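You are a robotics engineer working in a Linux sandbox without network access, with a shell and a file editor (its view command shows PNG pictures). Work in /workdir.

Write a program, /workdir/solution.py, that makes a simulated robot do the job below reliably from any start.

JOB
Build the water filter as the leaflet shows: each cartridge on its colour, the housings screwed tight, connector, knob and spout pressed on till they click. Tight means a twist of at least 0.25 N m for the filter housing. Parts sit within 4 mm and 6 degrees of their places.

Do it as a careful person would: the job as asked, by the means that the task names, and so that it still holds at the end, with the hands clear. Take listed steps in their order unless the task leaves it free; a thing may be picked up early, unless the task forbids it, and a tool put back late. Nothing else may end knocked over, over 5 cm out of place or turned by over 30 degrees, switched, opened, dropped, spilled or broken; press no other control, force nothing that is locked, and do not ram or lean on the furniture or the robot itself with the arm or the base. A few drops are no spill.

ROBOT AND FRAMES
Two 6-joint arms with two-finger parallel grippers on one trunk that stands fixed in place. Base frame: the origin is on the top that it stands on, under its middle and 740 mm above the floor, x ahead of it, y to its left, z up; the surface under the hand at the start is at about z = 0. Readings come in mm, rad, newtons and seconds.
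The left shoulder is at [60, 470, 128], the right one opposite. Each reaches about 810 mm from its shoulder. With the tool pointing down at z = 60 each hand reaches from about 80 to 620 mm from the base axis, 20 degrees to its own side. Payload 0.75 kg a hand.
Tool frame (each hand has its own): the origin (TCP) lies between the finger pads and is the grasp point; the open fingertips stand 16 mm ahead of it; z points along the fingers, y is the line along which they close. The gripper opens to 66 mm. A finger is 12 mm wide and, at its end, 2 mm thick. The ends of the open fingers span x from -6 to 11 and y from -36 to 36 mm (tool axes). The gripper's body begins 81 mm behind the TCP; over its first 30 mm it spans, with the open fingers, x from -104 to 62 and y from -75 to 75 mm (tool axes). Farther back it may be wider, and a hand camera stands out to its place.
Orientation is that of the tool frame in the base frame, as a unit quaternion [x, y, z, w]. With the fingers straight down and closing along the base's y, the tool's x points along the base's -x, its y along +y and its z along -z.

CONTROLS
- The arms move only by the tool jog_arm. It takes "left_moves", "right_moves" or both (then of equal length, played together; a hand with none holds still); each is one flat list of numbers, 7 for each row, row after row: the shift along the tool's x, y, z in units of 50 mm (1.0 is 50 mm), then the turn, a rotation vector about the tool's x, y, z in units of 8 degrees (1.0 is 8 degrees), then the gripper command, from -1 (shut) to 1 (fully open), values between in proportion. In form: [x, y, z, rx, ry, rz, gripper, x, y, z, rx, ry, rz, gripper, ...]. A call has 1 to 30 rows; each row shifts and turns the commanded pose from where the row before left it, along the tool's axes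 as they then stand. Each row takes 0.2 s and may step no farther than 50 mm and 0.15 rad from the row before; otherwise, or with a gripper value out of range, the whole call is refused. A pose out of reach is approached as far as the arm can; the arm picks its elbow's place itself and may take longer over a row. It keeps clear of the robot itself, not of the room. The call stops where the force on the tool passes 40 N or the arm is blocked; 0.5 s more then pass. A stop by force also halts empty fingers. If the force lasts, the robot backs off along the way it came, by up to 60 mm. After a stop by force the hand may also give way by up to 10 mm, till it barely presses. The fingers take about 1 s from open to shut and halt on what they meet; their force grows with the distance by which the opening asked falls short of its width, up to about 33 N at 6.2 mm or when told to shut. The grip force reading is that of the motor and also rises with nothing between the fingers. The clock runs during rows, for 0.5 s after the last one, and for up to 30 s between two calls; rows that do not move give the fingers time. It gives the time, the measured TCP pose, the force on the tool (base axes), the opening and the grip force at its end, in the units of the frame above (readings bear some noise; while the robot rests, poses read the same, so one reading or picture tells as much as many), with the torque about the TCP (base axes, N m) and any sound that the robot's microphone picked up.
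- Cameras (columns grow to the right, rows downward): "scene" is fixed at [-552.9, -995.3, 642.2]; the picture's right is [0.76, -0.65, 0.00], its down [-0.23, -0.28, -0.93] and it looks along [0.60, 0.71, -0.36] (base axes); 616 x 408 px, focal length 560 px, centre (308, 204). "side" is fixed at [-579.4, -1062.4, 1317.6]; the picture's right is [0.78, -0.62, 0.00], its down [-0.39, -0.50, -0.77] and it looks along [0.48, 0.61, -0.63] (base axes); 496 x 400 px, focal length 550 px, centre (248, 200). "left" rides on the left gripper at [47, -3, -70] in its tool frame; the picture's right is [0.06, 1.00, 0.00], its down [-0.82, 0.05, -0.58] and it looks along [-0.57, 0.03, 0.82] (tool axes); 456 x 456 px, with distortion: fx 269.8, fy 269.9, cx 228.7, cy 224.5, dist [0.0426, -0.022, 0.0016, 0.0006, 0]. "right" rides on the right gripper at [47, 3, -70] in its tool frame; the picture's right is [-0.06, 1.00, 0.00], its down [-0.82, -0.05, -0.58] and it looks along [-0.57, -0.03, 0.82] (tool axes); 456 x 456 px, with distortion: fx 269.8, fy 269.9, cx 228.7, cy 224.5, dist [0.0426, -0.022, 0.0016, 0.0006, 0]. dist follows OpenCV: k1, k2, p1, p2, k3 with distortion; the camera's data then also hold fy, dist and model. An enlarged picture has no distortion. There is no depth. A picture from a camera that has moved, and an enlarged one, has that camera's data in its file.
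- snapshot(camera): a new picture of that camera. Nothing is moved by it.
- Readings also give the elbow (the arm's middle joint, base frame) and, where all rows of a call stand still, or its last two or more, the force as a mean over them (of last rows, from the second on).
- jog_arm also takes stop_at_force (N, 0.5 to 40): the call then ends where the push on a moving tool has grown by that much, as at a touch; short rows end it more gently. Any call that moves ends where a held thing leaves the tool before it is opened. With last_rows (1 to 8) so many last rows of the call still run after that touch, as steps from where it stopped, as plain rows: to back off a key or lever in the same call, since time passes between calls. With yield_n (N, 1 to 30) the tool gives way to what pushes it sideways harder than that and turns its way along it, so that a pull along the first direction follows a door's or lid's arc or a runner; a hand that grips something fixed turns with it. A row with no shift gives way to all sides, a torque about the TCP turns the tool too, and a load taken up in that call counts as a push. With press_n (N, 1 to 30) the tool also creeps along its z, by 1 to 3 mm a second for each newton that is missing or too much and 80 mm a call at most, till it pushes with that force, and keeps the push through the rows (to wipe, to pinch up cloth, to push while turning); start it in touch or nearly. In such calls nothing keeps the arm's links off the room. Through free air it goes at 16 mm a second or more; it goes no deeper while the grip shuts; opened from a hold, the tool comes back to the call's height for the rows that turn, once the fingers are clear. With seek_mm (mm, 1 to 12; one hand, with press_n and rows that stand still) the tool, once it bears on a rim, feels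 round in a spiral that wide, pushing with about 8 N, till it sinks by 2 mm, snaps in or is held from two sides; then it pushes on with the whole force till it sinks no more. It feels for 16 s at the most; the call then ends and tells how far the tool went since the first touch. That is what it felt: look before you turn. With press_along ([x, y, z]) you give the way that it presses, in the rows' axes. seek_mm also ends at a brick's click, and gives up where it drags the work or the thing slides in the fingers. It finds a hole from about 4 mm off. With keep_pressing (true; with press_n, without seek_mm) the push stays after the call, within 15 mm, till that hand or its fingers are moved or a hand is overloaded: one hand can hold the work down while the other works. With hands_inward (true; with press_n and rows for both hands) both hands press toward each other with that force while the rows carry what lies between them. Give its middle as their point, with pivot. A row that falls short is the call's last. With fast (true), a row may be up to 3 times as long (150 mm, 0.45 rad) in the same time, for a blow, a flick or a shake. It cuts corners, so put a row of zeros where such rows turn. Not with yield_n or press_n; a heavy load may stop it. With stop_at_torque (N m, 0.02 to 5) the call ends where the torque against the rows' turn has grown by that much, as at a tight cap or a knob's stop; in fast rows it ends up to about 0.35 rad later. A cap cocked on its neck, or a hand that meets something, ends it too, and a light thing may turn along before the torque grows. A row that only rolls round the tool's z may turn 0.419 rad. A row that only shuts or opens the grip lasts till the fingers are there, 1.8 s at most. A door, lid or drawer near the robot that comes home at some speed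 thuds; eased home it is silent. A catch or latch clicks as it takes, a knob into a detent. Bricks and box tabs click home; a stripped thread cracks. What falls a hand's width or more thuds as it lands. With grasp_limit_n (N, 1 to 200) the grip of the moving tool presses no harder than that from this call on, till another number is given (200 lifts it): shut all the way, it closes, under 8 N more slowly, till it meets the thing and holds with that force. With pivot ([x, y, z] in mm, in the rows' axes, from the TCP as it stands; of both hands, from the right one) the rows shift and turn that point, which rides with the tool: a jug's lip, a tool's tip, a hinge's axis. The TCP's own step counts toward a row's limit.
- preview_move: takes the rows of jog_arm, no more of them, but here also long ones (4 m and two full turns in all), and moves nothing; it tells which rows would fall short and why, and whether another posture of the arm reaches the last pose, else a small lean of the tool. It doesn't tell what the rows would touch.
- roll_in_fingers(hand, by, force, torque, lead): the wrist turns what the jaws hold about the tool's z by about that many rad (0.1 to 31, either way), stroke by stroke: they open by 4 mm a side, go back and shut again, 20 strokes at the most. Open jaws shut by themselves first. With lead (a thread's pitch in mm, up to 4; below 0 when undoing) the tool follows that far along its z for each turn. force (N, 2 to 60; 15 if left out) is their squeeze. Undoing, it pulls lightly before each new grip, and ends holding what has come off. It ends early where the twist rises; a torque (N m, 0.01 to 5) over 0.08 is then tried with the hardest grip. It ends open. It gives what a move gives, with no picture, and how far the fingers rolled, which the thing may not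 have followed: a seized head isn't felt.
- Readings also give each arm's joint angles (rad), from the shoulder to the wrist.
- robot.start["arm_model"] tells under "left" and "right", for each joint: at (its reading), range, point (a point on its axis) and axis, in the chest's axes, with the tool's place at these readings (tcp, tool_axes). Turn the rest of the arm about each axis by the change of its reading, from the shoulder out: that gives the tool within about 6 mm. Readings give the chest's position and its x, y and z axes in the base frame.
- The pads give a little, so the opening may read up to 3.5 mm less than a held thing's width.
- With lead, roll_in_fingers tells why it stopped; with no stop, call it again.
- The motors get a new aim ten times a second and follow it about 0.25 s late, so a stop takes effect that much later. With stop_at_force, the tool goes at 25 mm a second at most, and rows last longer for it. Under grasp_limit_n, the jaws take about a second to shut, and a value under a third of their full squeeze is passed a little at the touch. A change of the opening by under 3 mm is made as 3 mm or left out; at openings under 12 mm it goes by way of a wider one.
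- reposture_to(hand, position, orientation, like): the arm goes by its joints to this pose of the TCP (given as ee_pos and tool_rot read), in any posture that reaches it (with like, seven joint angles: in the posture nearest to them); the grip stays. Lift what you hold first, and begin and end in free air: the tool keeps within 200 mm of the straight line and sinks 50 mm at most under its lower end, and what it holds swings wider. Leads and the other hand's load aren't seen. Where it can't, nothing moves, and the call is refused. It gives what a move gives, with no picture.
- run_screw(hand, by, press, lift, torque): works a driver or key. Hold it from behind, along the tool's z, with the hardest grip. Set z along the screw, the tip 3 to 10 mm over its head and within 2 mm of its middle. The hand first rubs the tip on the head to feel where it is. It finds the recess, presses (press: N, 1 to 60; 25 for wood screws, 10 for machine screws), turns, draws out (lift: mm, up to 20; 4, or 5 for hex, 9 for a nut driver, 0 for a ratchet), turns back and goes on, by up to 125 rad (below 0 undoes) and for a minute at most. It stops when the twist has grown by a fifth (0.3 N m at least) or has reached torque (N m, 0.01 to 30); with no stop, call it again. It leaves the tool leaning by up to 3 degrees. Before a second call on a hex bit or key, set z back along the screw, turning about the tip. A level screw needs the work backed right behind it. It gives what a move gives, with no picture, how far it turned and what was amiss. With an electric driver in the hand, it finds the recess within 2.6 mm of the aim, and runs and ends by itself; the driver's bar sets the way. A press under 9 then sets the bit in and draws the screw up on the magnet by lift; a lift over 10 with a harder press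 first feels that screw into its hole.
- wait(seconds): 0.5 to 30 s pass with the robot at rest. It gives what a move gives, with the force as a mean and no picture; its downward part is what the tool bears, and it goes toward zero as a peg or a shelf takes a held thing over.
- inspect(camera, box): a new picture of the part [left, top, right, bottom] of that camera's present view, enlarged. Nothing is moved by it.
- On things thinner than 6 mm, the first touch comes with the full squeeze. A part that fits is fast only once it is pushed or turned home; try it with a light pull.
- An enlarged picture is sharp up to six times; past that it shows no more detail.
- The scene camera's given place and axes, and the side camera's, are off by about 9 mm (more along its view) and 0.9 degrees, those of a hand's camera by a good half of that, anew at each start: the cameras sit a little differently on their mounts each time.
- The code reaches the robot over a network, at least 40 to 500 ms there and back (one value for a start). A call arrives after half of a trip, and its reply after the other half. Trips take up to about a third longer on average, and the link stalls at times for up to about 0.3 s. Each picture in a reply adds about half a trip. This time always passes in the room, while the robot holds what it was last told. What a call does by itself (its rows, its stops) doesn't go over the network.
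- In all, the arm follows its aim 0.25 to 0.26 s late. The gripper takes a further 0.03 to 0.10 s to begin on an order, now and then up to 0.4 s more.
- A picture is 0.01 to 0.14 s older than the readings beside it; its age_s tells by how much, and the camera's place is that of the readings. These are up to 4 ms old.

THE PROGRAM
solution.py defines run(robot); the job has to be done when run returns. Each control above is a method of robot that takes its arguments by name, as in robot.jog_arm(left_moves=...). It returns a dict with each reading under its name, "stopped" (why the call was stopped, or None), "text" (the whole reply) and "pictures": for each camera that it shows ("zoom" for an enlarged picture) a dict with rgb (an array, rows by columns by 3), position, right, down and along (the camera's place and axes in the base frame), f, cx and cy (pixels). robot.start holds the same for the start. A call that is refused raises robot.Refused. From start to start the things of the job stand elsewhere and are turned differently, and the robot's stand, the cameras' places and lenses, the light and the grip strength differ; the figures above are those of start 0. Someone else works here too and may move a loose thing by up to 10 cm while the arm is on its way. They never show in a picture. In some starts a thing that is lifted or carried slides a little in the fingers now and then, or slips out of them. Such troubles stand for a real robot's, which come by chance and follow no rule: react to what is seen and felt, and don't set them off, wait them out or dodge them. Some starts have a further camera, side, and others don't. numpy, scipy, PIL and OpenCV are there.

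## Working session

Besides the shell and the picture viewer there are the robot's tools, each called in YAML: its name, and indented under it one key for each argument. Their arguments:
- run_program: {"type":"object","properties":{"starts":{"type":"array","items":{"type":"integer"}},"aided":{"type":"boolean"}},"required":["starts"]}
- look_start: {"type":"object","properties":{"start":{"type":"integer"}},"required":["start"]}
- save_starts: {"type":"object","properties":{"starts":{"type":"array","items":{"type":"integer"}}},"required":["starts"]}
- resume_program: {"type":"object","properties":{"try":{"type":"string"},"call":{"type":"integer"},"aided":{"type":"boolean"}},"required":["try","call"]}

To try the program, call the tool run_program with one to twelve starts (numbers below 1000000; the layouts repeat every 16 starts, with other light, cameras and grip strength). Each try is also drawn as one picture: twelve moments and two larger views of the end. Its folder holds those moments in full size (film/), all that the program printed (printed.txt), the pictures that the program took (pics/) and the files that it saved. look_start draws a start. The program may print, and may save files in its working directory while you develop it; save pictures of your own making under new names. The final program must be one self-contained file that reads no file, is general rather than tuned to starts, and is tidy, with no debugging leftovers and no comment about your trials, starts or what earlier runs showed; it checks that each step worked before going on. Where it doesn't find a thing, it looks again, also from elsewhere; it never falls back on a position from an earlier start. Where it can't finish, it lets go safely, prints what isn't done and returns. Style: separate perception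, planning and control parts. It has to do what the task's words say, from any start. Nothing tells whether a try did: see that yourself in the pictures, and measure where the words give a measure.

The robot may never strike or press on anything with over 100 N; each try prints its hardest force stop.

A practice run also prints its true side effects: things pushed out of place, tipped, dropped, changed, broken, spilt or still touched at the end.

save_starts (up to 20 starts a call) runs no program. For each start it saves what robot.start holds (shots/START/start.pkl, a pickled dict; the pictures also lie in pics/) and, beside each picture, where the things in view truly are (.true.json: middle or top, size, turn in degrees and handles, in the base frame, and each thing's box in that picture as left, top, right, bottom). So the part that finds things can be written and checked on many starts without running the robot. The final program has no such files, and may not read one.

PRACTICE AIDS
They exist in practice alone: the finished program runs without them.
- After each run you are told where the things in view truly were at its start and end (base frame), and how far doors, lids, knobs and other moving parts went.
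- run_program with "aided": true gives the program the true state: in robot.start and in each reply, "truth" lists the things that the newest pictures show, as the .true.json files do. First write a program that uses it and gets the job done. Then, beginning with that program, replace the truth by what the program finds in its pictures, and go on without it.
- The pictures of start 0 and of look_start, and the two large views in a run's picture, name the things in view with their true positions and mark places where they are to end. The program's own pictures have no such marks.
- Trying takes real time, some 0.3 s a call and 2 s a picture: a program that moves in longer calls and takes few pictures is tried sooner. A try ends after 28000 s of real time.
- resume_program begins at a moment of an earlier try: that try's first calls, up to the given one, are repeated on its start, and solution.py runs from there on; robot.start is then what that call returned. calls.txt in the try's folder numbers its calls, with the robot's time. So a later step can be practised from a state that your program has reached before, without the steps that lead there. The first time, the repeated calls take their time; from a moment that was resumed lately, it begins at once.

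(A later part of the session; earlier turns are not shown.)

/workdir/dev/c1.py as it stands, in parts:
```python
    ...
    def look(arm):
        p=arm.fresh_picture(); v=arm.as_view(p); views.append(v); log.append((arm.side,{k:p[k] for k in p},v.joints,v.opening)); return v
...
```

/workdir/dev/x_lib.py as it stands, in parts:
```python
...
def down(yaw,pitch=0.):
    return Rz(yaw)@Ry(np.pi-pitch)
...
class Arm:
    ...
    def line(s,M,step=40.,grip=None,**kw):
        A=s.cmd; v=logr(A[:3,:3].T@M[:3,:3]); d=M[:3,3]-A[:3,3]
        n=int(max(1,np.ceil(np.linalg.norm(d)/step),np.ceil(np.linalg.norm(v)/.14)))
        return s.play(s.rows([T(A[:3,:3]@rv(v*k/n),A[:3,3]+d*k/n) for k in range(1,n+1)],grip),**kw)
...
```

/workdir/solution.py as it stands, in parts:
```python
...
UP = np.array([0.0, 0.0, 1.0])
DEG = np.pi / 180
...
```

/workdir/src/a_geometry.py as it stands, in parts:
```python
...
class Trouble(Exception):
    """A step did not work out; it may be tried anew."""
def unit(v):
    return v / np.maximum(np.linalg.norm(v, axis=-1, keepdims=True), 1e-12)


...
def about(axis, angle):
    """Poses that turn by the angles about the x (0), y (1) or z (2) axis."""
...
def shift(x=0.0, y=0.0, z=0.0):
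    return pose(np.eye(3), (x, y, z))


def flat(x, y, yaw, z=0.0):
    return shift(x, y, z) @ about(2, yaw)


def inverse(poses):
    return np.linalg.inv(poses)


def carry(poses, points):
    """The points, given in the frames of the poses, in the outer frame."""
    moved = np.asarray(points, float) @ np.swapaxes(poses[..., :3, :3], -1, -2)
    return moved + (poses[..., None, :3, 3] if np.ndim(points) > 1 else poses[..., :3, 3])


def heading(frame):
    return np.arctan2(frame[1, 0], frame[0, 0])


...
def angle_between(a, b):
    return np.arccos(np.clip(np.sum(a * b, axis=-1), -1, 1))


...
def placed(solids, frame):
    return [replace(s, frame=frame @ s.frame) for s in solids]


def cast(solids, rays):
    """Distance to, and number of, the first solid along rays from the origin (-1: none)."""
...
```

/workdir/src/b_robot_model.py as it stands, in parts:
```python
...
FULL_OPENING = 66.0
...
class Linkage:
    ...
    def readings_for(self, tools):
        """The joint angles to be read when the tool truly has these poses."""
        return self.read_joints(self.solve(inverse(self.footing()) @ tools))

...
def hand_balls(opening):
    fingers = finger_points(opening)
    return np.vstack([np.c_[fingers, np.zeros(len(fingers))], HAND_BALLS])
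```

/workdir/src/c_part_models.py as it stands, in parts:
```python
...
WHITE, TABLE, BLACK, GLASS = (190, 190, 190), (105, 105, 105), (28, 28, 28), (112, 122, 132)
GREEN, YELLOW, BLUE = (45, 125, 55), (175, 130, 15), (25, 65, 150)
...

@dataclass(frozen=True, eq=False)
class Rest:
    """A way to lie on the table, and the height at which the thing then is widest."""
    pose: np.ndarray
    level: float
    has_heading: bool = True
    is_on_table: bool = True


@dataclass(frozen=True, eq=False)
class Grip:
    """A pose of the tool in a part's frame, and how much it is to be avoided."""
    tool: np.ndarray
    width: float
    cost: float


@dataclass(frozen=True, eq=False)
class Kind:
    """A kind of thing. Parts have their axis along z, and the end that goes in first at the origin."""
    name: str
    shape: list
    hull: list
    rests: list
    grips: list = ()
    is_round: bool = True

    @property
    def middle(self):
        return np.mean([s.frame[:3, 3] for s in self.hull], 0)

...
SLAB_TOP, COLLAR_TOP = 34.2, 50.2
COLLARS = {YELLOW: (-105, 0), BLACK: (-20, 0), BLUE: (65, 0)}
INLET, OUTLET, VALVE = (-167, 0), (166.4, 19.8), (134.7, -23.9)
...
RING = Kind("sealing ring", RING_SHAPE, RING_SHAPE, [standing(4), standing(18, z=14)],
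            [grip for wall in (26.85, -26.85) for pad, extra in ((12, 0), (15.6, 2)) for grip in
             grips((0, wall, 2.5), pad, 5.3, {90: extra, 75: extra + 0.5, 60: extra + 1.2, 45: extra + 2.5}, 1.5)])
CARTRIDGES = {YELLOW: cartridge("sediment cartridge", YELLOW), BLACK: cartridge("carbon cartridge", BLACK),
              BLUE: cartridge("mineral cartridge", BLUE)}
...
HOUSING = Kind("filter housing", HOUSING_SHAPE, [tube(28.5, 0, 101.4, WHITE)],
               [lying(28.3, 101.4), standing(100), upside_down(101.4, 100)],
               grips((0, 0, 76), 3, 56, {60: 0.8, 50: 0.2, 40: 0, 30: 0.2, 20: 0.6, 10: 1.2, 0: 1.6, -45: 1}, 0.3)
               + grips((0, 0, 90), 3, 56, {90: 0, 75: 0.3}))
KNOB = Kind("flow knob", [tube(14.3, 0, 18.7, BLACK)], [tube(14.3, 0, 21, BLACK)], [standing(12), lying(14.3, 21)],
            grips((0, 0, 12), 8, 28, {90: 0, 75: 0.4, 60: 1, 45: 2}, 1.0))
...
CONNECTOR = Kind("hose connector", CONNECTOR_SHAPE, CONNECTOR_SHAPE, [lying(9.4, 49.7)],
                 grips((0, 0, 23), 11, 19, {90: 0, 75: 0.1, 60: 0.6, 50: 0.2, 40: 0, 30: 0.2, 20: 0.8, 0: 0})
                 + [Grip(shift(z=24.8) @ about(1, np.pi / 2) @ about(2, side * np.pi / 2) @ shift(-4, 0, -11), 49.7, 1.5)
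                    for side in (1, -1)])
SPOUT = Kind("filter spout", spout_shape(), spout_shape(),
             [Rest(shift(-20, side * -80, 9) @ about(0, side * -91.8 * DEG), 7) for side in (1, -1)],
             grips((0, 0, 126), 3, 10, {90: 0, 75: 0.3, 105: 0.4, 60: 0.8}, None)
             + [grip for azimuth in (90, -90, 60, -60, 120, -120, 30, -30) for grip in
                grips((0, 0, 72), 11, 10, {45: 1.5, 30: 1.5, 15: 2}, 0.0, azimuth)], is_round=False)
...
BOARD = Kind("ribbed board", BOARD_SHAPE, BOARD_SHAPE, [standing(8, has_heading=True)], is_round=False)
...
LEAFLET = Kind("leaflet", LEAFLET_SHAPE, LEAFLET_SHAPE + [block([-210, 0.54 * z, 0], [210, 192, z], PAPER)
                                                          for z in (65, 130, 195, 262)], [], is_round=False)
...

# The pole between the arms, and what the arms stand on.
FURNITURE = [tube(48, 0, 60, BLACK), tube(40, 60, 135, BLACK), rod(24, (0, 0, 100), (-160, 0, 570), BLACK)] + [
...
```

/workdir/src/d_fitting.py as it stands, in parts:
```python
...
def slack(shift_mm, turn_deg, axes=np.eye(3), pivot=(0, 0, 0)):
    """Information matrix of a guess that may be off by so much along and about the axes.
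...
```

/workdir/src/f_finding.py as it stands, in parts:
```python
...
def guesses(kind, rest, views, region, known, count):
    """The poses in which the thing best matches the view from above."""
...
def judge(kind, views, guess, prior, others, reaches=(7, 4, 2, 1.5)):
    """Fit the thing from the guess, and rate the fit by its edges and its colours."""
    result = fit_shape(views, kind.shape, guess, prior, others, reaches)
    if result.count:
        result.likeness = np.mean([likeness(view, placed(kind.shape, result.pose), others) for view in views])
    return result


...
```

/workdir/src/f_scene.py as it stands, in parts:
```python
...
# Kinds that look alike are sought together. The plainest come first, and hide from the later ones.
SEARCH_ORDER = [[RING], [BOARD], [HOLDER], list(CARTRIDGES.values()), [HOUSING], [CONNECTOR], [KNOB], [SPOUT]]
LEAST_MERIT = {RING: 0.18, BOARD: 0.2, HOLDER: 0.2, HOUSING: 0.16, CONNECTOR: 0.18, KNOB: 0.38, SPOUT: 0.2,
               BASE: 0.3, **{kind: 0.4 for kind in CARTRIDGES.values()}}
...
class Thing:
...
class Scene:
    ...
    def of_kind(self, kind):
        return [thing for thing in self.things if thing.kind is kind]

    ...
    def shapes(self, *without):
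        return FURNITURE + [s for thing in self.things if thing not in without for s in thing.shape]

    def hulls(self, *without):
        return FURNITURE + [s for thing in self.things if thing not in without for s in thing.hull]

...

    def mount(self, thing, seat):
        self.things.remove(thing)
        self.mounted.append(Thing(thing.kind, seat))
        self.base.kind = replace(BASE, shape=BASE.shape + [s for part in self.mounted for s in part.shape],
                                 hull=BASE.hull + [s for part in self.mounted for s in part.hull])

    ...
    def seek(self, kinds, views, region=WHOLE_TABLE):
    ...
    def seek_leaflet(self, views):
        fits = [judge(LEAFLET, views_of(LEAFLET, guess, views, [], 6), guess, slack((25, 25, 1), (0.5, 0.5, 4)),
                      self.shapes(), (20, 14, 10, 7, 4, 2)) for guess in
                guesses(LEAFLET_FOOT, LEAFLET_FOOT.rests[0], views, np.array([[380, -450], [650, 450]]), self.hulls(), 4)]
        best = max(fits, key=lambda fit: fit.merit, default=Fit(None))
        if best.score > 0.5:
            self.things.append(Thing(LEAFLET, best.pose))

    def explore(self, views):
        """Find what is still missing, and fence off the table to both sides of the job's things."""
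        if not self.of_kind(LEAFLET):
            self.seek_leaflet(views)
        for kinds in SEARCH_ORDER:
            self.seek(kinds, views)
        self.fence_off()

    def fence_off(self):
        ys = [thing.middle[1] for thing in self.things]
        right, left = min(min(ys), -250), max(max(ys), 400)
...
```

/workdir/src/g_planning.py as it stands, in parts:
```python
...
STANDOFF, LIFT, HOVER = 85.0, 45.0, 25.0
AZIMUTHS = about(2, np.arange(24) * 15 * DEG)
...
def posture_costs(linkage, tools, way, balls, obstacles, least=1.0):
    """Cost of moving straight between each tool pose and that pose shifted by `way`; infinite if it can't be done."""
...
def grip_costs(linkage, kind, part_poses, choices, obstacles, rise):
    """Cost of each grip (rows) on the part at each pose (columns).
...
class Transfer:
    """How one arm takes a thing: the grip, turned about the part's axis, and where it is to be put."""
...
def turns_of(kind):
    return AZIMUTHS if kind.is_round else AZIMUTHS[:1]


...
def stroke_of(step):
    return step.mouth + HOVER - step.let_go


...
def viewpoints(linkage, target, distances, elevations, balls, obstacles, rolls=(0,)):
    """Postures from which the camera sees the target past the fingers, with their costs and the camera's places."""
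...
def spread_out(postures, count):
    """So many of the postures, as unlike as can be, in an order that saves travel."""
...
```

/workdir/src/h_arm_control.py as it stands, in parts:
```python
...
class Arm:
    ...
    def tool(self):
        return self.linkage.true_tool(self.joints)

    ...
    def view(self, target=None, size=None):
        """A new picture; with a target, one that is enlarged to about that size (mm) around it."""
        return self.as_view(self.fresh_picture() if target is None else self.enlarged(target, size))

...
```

```bash
cd /workdir && python3 - <<'EOF'
import re
def sub(path, a, b, n=1):
    s=open(path).read(); assert a in s, (path,a); open(path,'w').write(s.replace(a,b) if n==0 else s.replace(a,b,n))

# ---- models: steps
s=open('src/c_part_models.py').read()
a=s.index('@dataclass(frozen=True, eq=False)\nclass Step:'); b=s.index('# The pole between the arms')
s=s[:a]+'''@dataclass(frozen=True, eq=False)
class Step:
    """Where a part goes on the base, and how hard it is pushed there (N).

    The heights are the part's when it is home, when it is let go, when it meets the mouth of its
    seat and when it is clear of all that stands there.
    """
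    kind: Kind
    at: tuple
    home: float
    let_go: float
    mouth: float
    clear: float
    push: float = 7.0
    clicks: bool = False
    yaw: float = 0.0

    def pose(self, height):
        return flat(*self.at, self.yaw, height)


# The leaflet's order. The middle collar comes first, while there is most room beside it.
COLOURS = (BLACK, YELLOW, BLUE)
STEPS = ([Step(RING, COLLARS[colour], SLAB_TOP, 54.2, 56.0, 56.0) for colour in COLOURS]
         + [Step(CARTRIDGES[colour], COLLARS[colour], SLAB_TOP, SLAB_TOP, 55.7, 55.7, 9) for colour in COLOURS]
         + [Step(HOUSING, COLLARS[colour], 39.0, 48.0, COLLAR_TOP, 129.5) for colour in COLOURS]
         + [Step(KNOB, VALVE, 40.0, 40.0, 52.3, 52.3, 32, True), Step(CONNECTOR, INLET, 36.0, 36.0, 50.0, 50.0, 32, True),
            Step(SPOUT, OUTLET, 36.0, 36.0, 53.0, 53.0, 24, True, -90 * DEG)])

'''+s[b:]
open('src/c_part_models.py','w').write(s)
sub('src/g_planning.py','step.mouth + HOVER','step.clear + HOVER')
sub('src/f_scene.py','''    def mount(self, thing, seat):
        self.things.remove(thing)
        self.mounted.append(Thing(thing.kind, seat))
''','''    def mount(self, kind, seat):
        self.mounted.append(Thing(kind, seat))
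''')
sub('src/f_scene.py','''        """Find what is still missing, and fence off the table to both sides of the job's things."""
        if not self.of_kind(LEAFLET):
            self.seek_leaflet(views)
        for kinds in SEARCH_ORDER:
            self.seek(kinds, views)
        self.fence_off()

    def fence_off(self):
''','''        """Find what is still missing, but for the spout, which takes a closer look."""
        if not self.of_kind(LEAFLET):
            self.seek_leaflet(views)
        for kinds in SEARCH_ORDER:
            self.seek(kinds, views)

    def fence_off(self):
        """Keep the arms off the table to both sides of the job's things."""
''')
sub('src/f_scene.py',', [KNOB], [SPOUT]]',', [KNOB]]')
EOF
cat > src/f_tracking.py <<'EOF'


# ======================================================================
# Perception: following things from close by
# ======================================================================

FAR_OFF, NEARBY, CLOSE = (20, 14, 10, 7, 4, 2, 1.5), (10, 7, 4, 2, 1.5), (5, 3, 2, 1.5, 1)


@dataclass(eq=False)
class Load:
    """A part in the fingers, with its pose in the tool's frame."""
    kind: Kind
    grip: Grip
    pose: np.ndarray


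def aligned(kind, frame, like):
    """The pose of a round thing, turned about its own axis to be most like the other."""
    if not kind.is_round:
        return frame
    r = frame[:3, :3].T @ like[:3, :3]
    return frame @ about(2, np.arctan2(r[1, 0] - r[0, 1], r[0, 0] + r[1, 1]))


def local_slack(kind, frame, shift_mm):
    """How far a resting thing may seem from the pose to an arm that sees it from a new posture."""
    upright_and_round = kind.is_round and abs(frame[2, 2]) > 0.9
    tilt = 2.0 if kind is SPOUT else 0.6
    return slack((shift_mm, shift_mm, min(shift_mm, 2.5)), (tilt, tilt, 0.01 if upright_and_round else shift_mm),
                 pivot=frame[:3, :3] @ kind.middle)


def track(scene, thing, view, is_close):
    """Update the thing's pose from a view of it; False if it isn't about where it was."""
    kind, others = thing.kind, scene.shapes(thing)
    if is_close:
        fits = [judge(kind, [view], thing.pose, local_slack(kind, thing.pose, 2), others, CLOSE)]
    else:
        starts = [thing.pose] + [guess for rest in kind.rests if kind is not SPOUT for guess in guesses(
            kind, rest, [view], thing.middle[:2] + [[-35], [35]], scene.hulls(thing, *scene.of_kind(BOARD)), 1)]
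        fits = [judge(kind, [view], start, local_slack(kind, start, 7), others, FAR_OFF if k == 0 else NEARBY)
                for k, start in enumerate(starts)]
    best = max(fits, key=lambda fit: fit.merit + 0.05 * (fit is fits[0]))
    if best.merit < 0.8 * LEAST_MERIT[kind]:
        return False
    thing.pose = aligned(kind, best.pose, thing.pose)
    return True


def track_base(scene, view, load, is_close):
    """Update the base's pose from a view of it past the load; False if it isn't about where it was."""
    base = scene.base
    others = scene.shapes(base) + (placed(load.kind.shape, view.tool @ load.pose) if load else [])
    if is_close:
        seen = view.pose[:3, 3] + view.pose[:3, 2] * (view.pose[2, 3] - SLAB_TOP) / max(-view.pose[2, 2], 0.3)
        fit = judge(base.kind, [view], base.pose, slack(2, 0.6, pivot=seen - base.pose[:3, 3]), others, CLOSE)
    else:
        level = flat(*base.pose[:2, 3], heading(base.pose))
        fit = max((judge(base.kind, [view], level, slack((8, 8, 3), (0.7, 0.7, 2)), others, reaches)
                   for reaches in (FAR_OFF, NEARBY)), key=lambda fit: fit.score)
    if fit.score < 0.5 or fit.likeness < 0.3:
        return False
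    base.pose = fit.pose
    return True


def track_load(scene, view, load, is_close):
    """Update how the part sits in the fingers, where it may slide, and turn about their closing line."""
    guess = view.tool @ load.pose
    pivot = carry(view.tool, [0, 0, 8]) - guess[:3, 3]
    turns = np.array([4, 5, 3] if load.kind is RING else [1.5, 5, 1.5 if load.kind.is_round else 4])
    fits = [judge(load.kind, [view], guess, slack(scale * np.array([3, 1.5, 3]), scale * turns, view.tool[:3, :3], pivot),
                  scene.shapes(), reaches) for scale, reaches in ([(0.4, CLOSE)] if is_close else [(1, NEARBY), (2, FAR_OFF)])]
    best = max(fits, key=lambda fit: fit.score + 0.03 * (fit is fits[0]))
    if best.score < 0.4:
        return False
    load.pose = inverse(view.tool) @ best.pose
    return True


def fit_seated(scene, step, views, height):
    """The fit of a part that should sit at that height on the base, in the frame of its seat."""
    seat = scene.base.pose @ step.pose(height)
    prior = slack((1.5, 1.5, 4), (3, 3, 0.01 if step.kind.is_round else 6), seat[:3, :3])
    fit = judge(step.kind, views, seat, prior, scene.shapes(), (7, 5, 3, 2, 1.5))
    return replace(fit, pose=inverse(seat) @ fit.pose)
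EOF
cat >> src/g_planning.py <<'EOF'


def overhead_posture(linkage, x, y, yaw, height, lean):
    """The fingers down at that place, which is given for the left arm and mirrored for the right."""
    side = np.sign(linkage.shoulder[1])
    return linkage.readings_for(flat(x, side * y, side * yaw * DEG, height) @ about(1, (180 + lean) * DEG))


def parking_posture(linkage):
    return overhead_posture(linkage, 243, 640, 43, 330, 0)


def survey_postures(linkage):
    """Postures from which an arm's camera covers its half of the table."""
    places = [(240, 350, 90), (360, 350, 60), (300, 450, 0), (360, 250, -90), (240, 150, -120)]
    return [overhead_posture(linkage, *place, 320, 10) for place in places]


def calibration_postures(linkage, target, distances, obstacles):
    postures, costs, _ = viewpoints(linkage, target, distances, (40, 55, 70, 85), hand_balls(FULL_OPENING), obstacles,
                                    (-35, 0, 35))
    cheapest = np.argsort(costs)[:max(20, len(costs) // 2)]
    return spread_out(postures[cheapest], 8) if len(cheapest) else []


def looking_postures(linkage, target, distances, elevations, count, balls, obstacles, hiding):
    """So many easy postures with a free sight of the target, from different sides."""
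    postures, costs, eyes = viewpoints(linkage, target, distances, elevations, balls, obstacles)
    if not len(postures):
        return []
    sights = unit(eyes - target)
    costs += 3 * (cast(placed(hiding, shift(*-target)), sights)[0] < min(distances))
    chosen = []
    for _ in range(min(count, len(postures))):
        chosen.append(costs.argmin())
        costs += 5 * np.maximum(1 - angle_between(sights, sights[chosen[-1]]) / (50 * DEG), 0)
    return postures[chosen]


def best_turn(linkage, load, part_pose, obstacles, rise):
    """The part's pose, turned about its axis so that the hand that holds it is best off."""
    poses = part_pose @ turns_of(load.kind)
    for grip in (replace(load.grip, tool=inverse(load.pose)), load.grip):
        costs = grip_costs(linkage, load.kind, poses, [grip], obstacles, rise)[0]
        if np.isfinite(costs.min()):
            return poses[costs.argmin()]
    raise Trouble(f"the hand can't put the {load.kind.name} there")


def highest_hover(linkage, tool, heights, balls, obstacles):
    """The posture at the first of the heights over the tool pose from which it can be reached straight down."""
    for height in heights:
        if np.isfinite(posture_costs(linkage, shift(z=heights[-1])[None] @ tool, (height - heights[-1]) * UP, balls, obstacles))[0]:
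            break
    return linkage.readings_for(shift(z=height) @ tool)


def plan_tightening(linkages, housing, obstacles):
    """The arm, and its grip from above, that has most room to turn the housing a quarter each way."""
    grip = next(grip for grip in HOUSING.grips if grip.tool[2, 2] < -0.999)
    tools = housing.pose @ AZIMUTHS @ grip.tool
    options = []
    for linkage in linkages:
        costs = posture_costs(linkage, tools, 45 * UP, hand_balls(FULL_OPENING), obstacles)
        swept = np.max([np.roll(np.minimum(costs, 30), k) for k in range(-6, 7)], 0)
        options.append(Transfer((costs + swept).min(), housing, linkage, grip, AZIMUTHS[(costs + swept).argmin()]))
    best = min(options, key=lambda option: option.cost)
    if not np.isfinite(best.cost):
        raise Trouble("no hand can take the housing from above")
    return best
EOF
```

```text
(no output)
```

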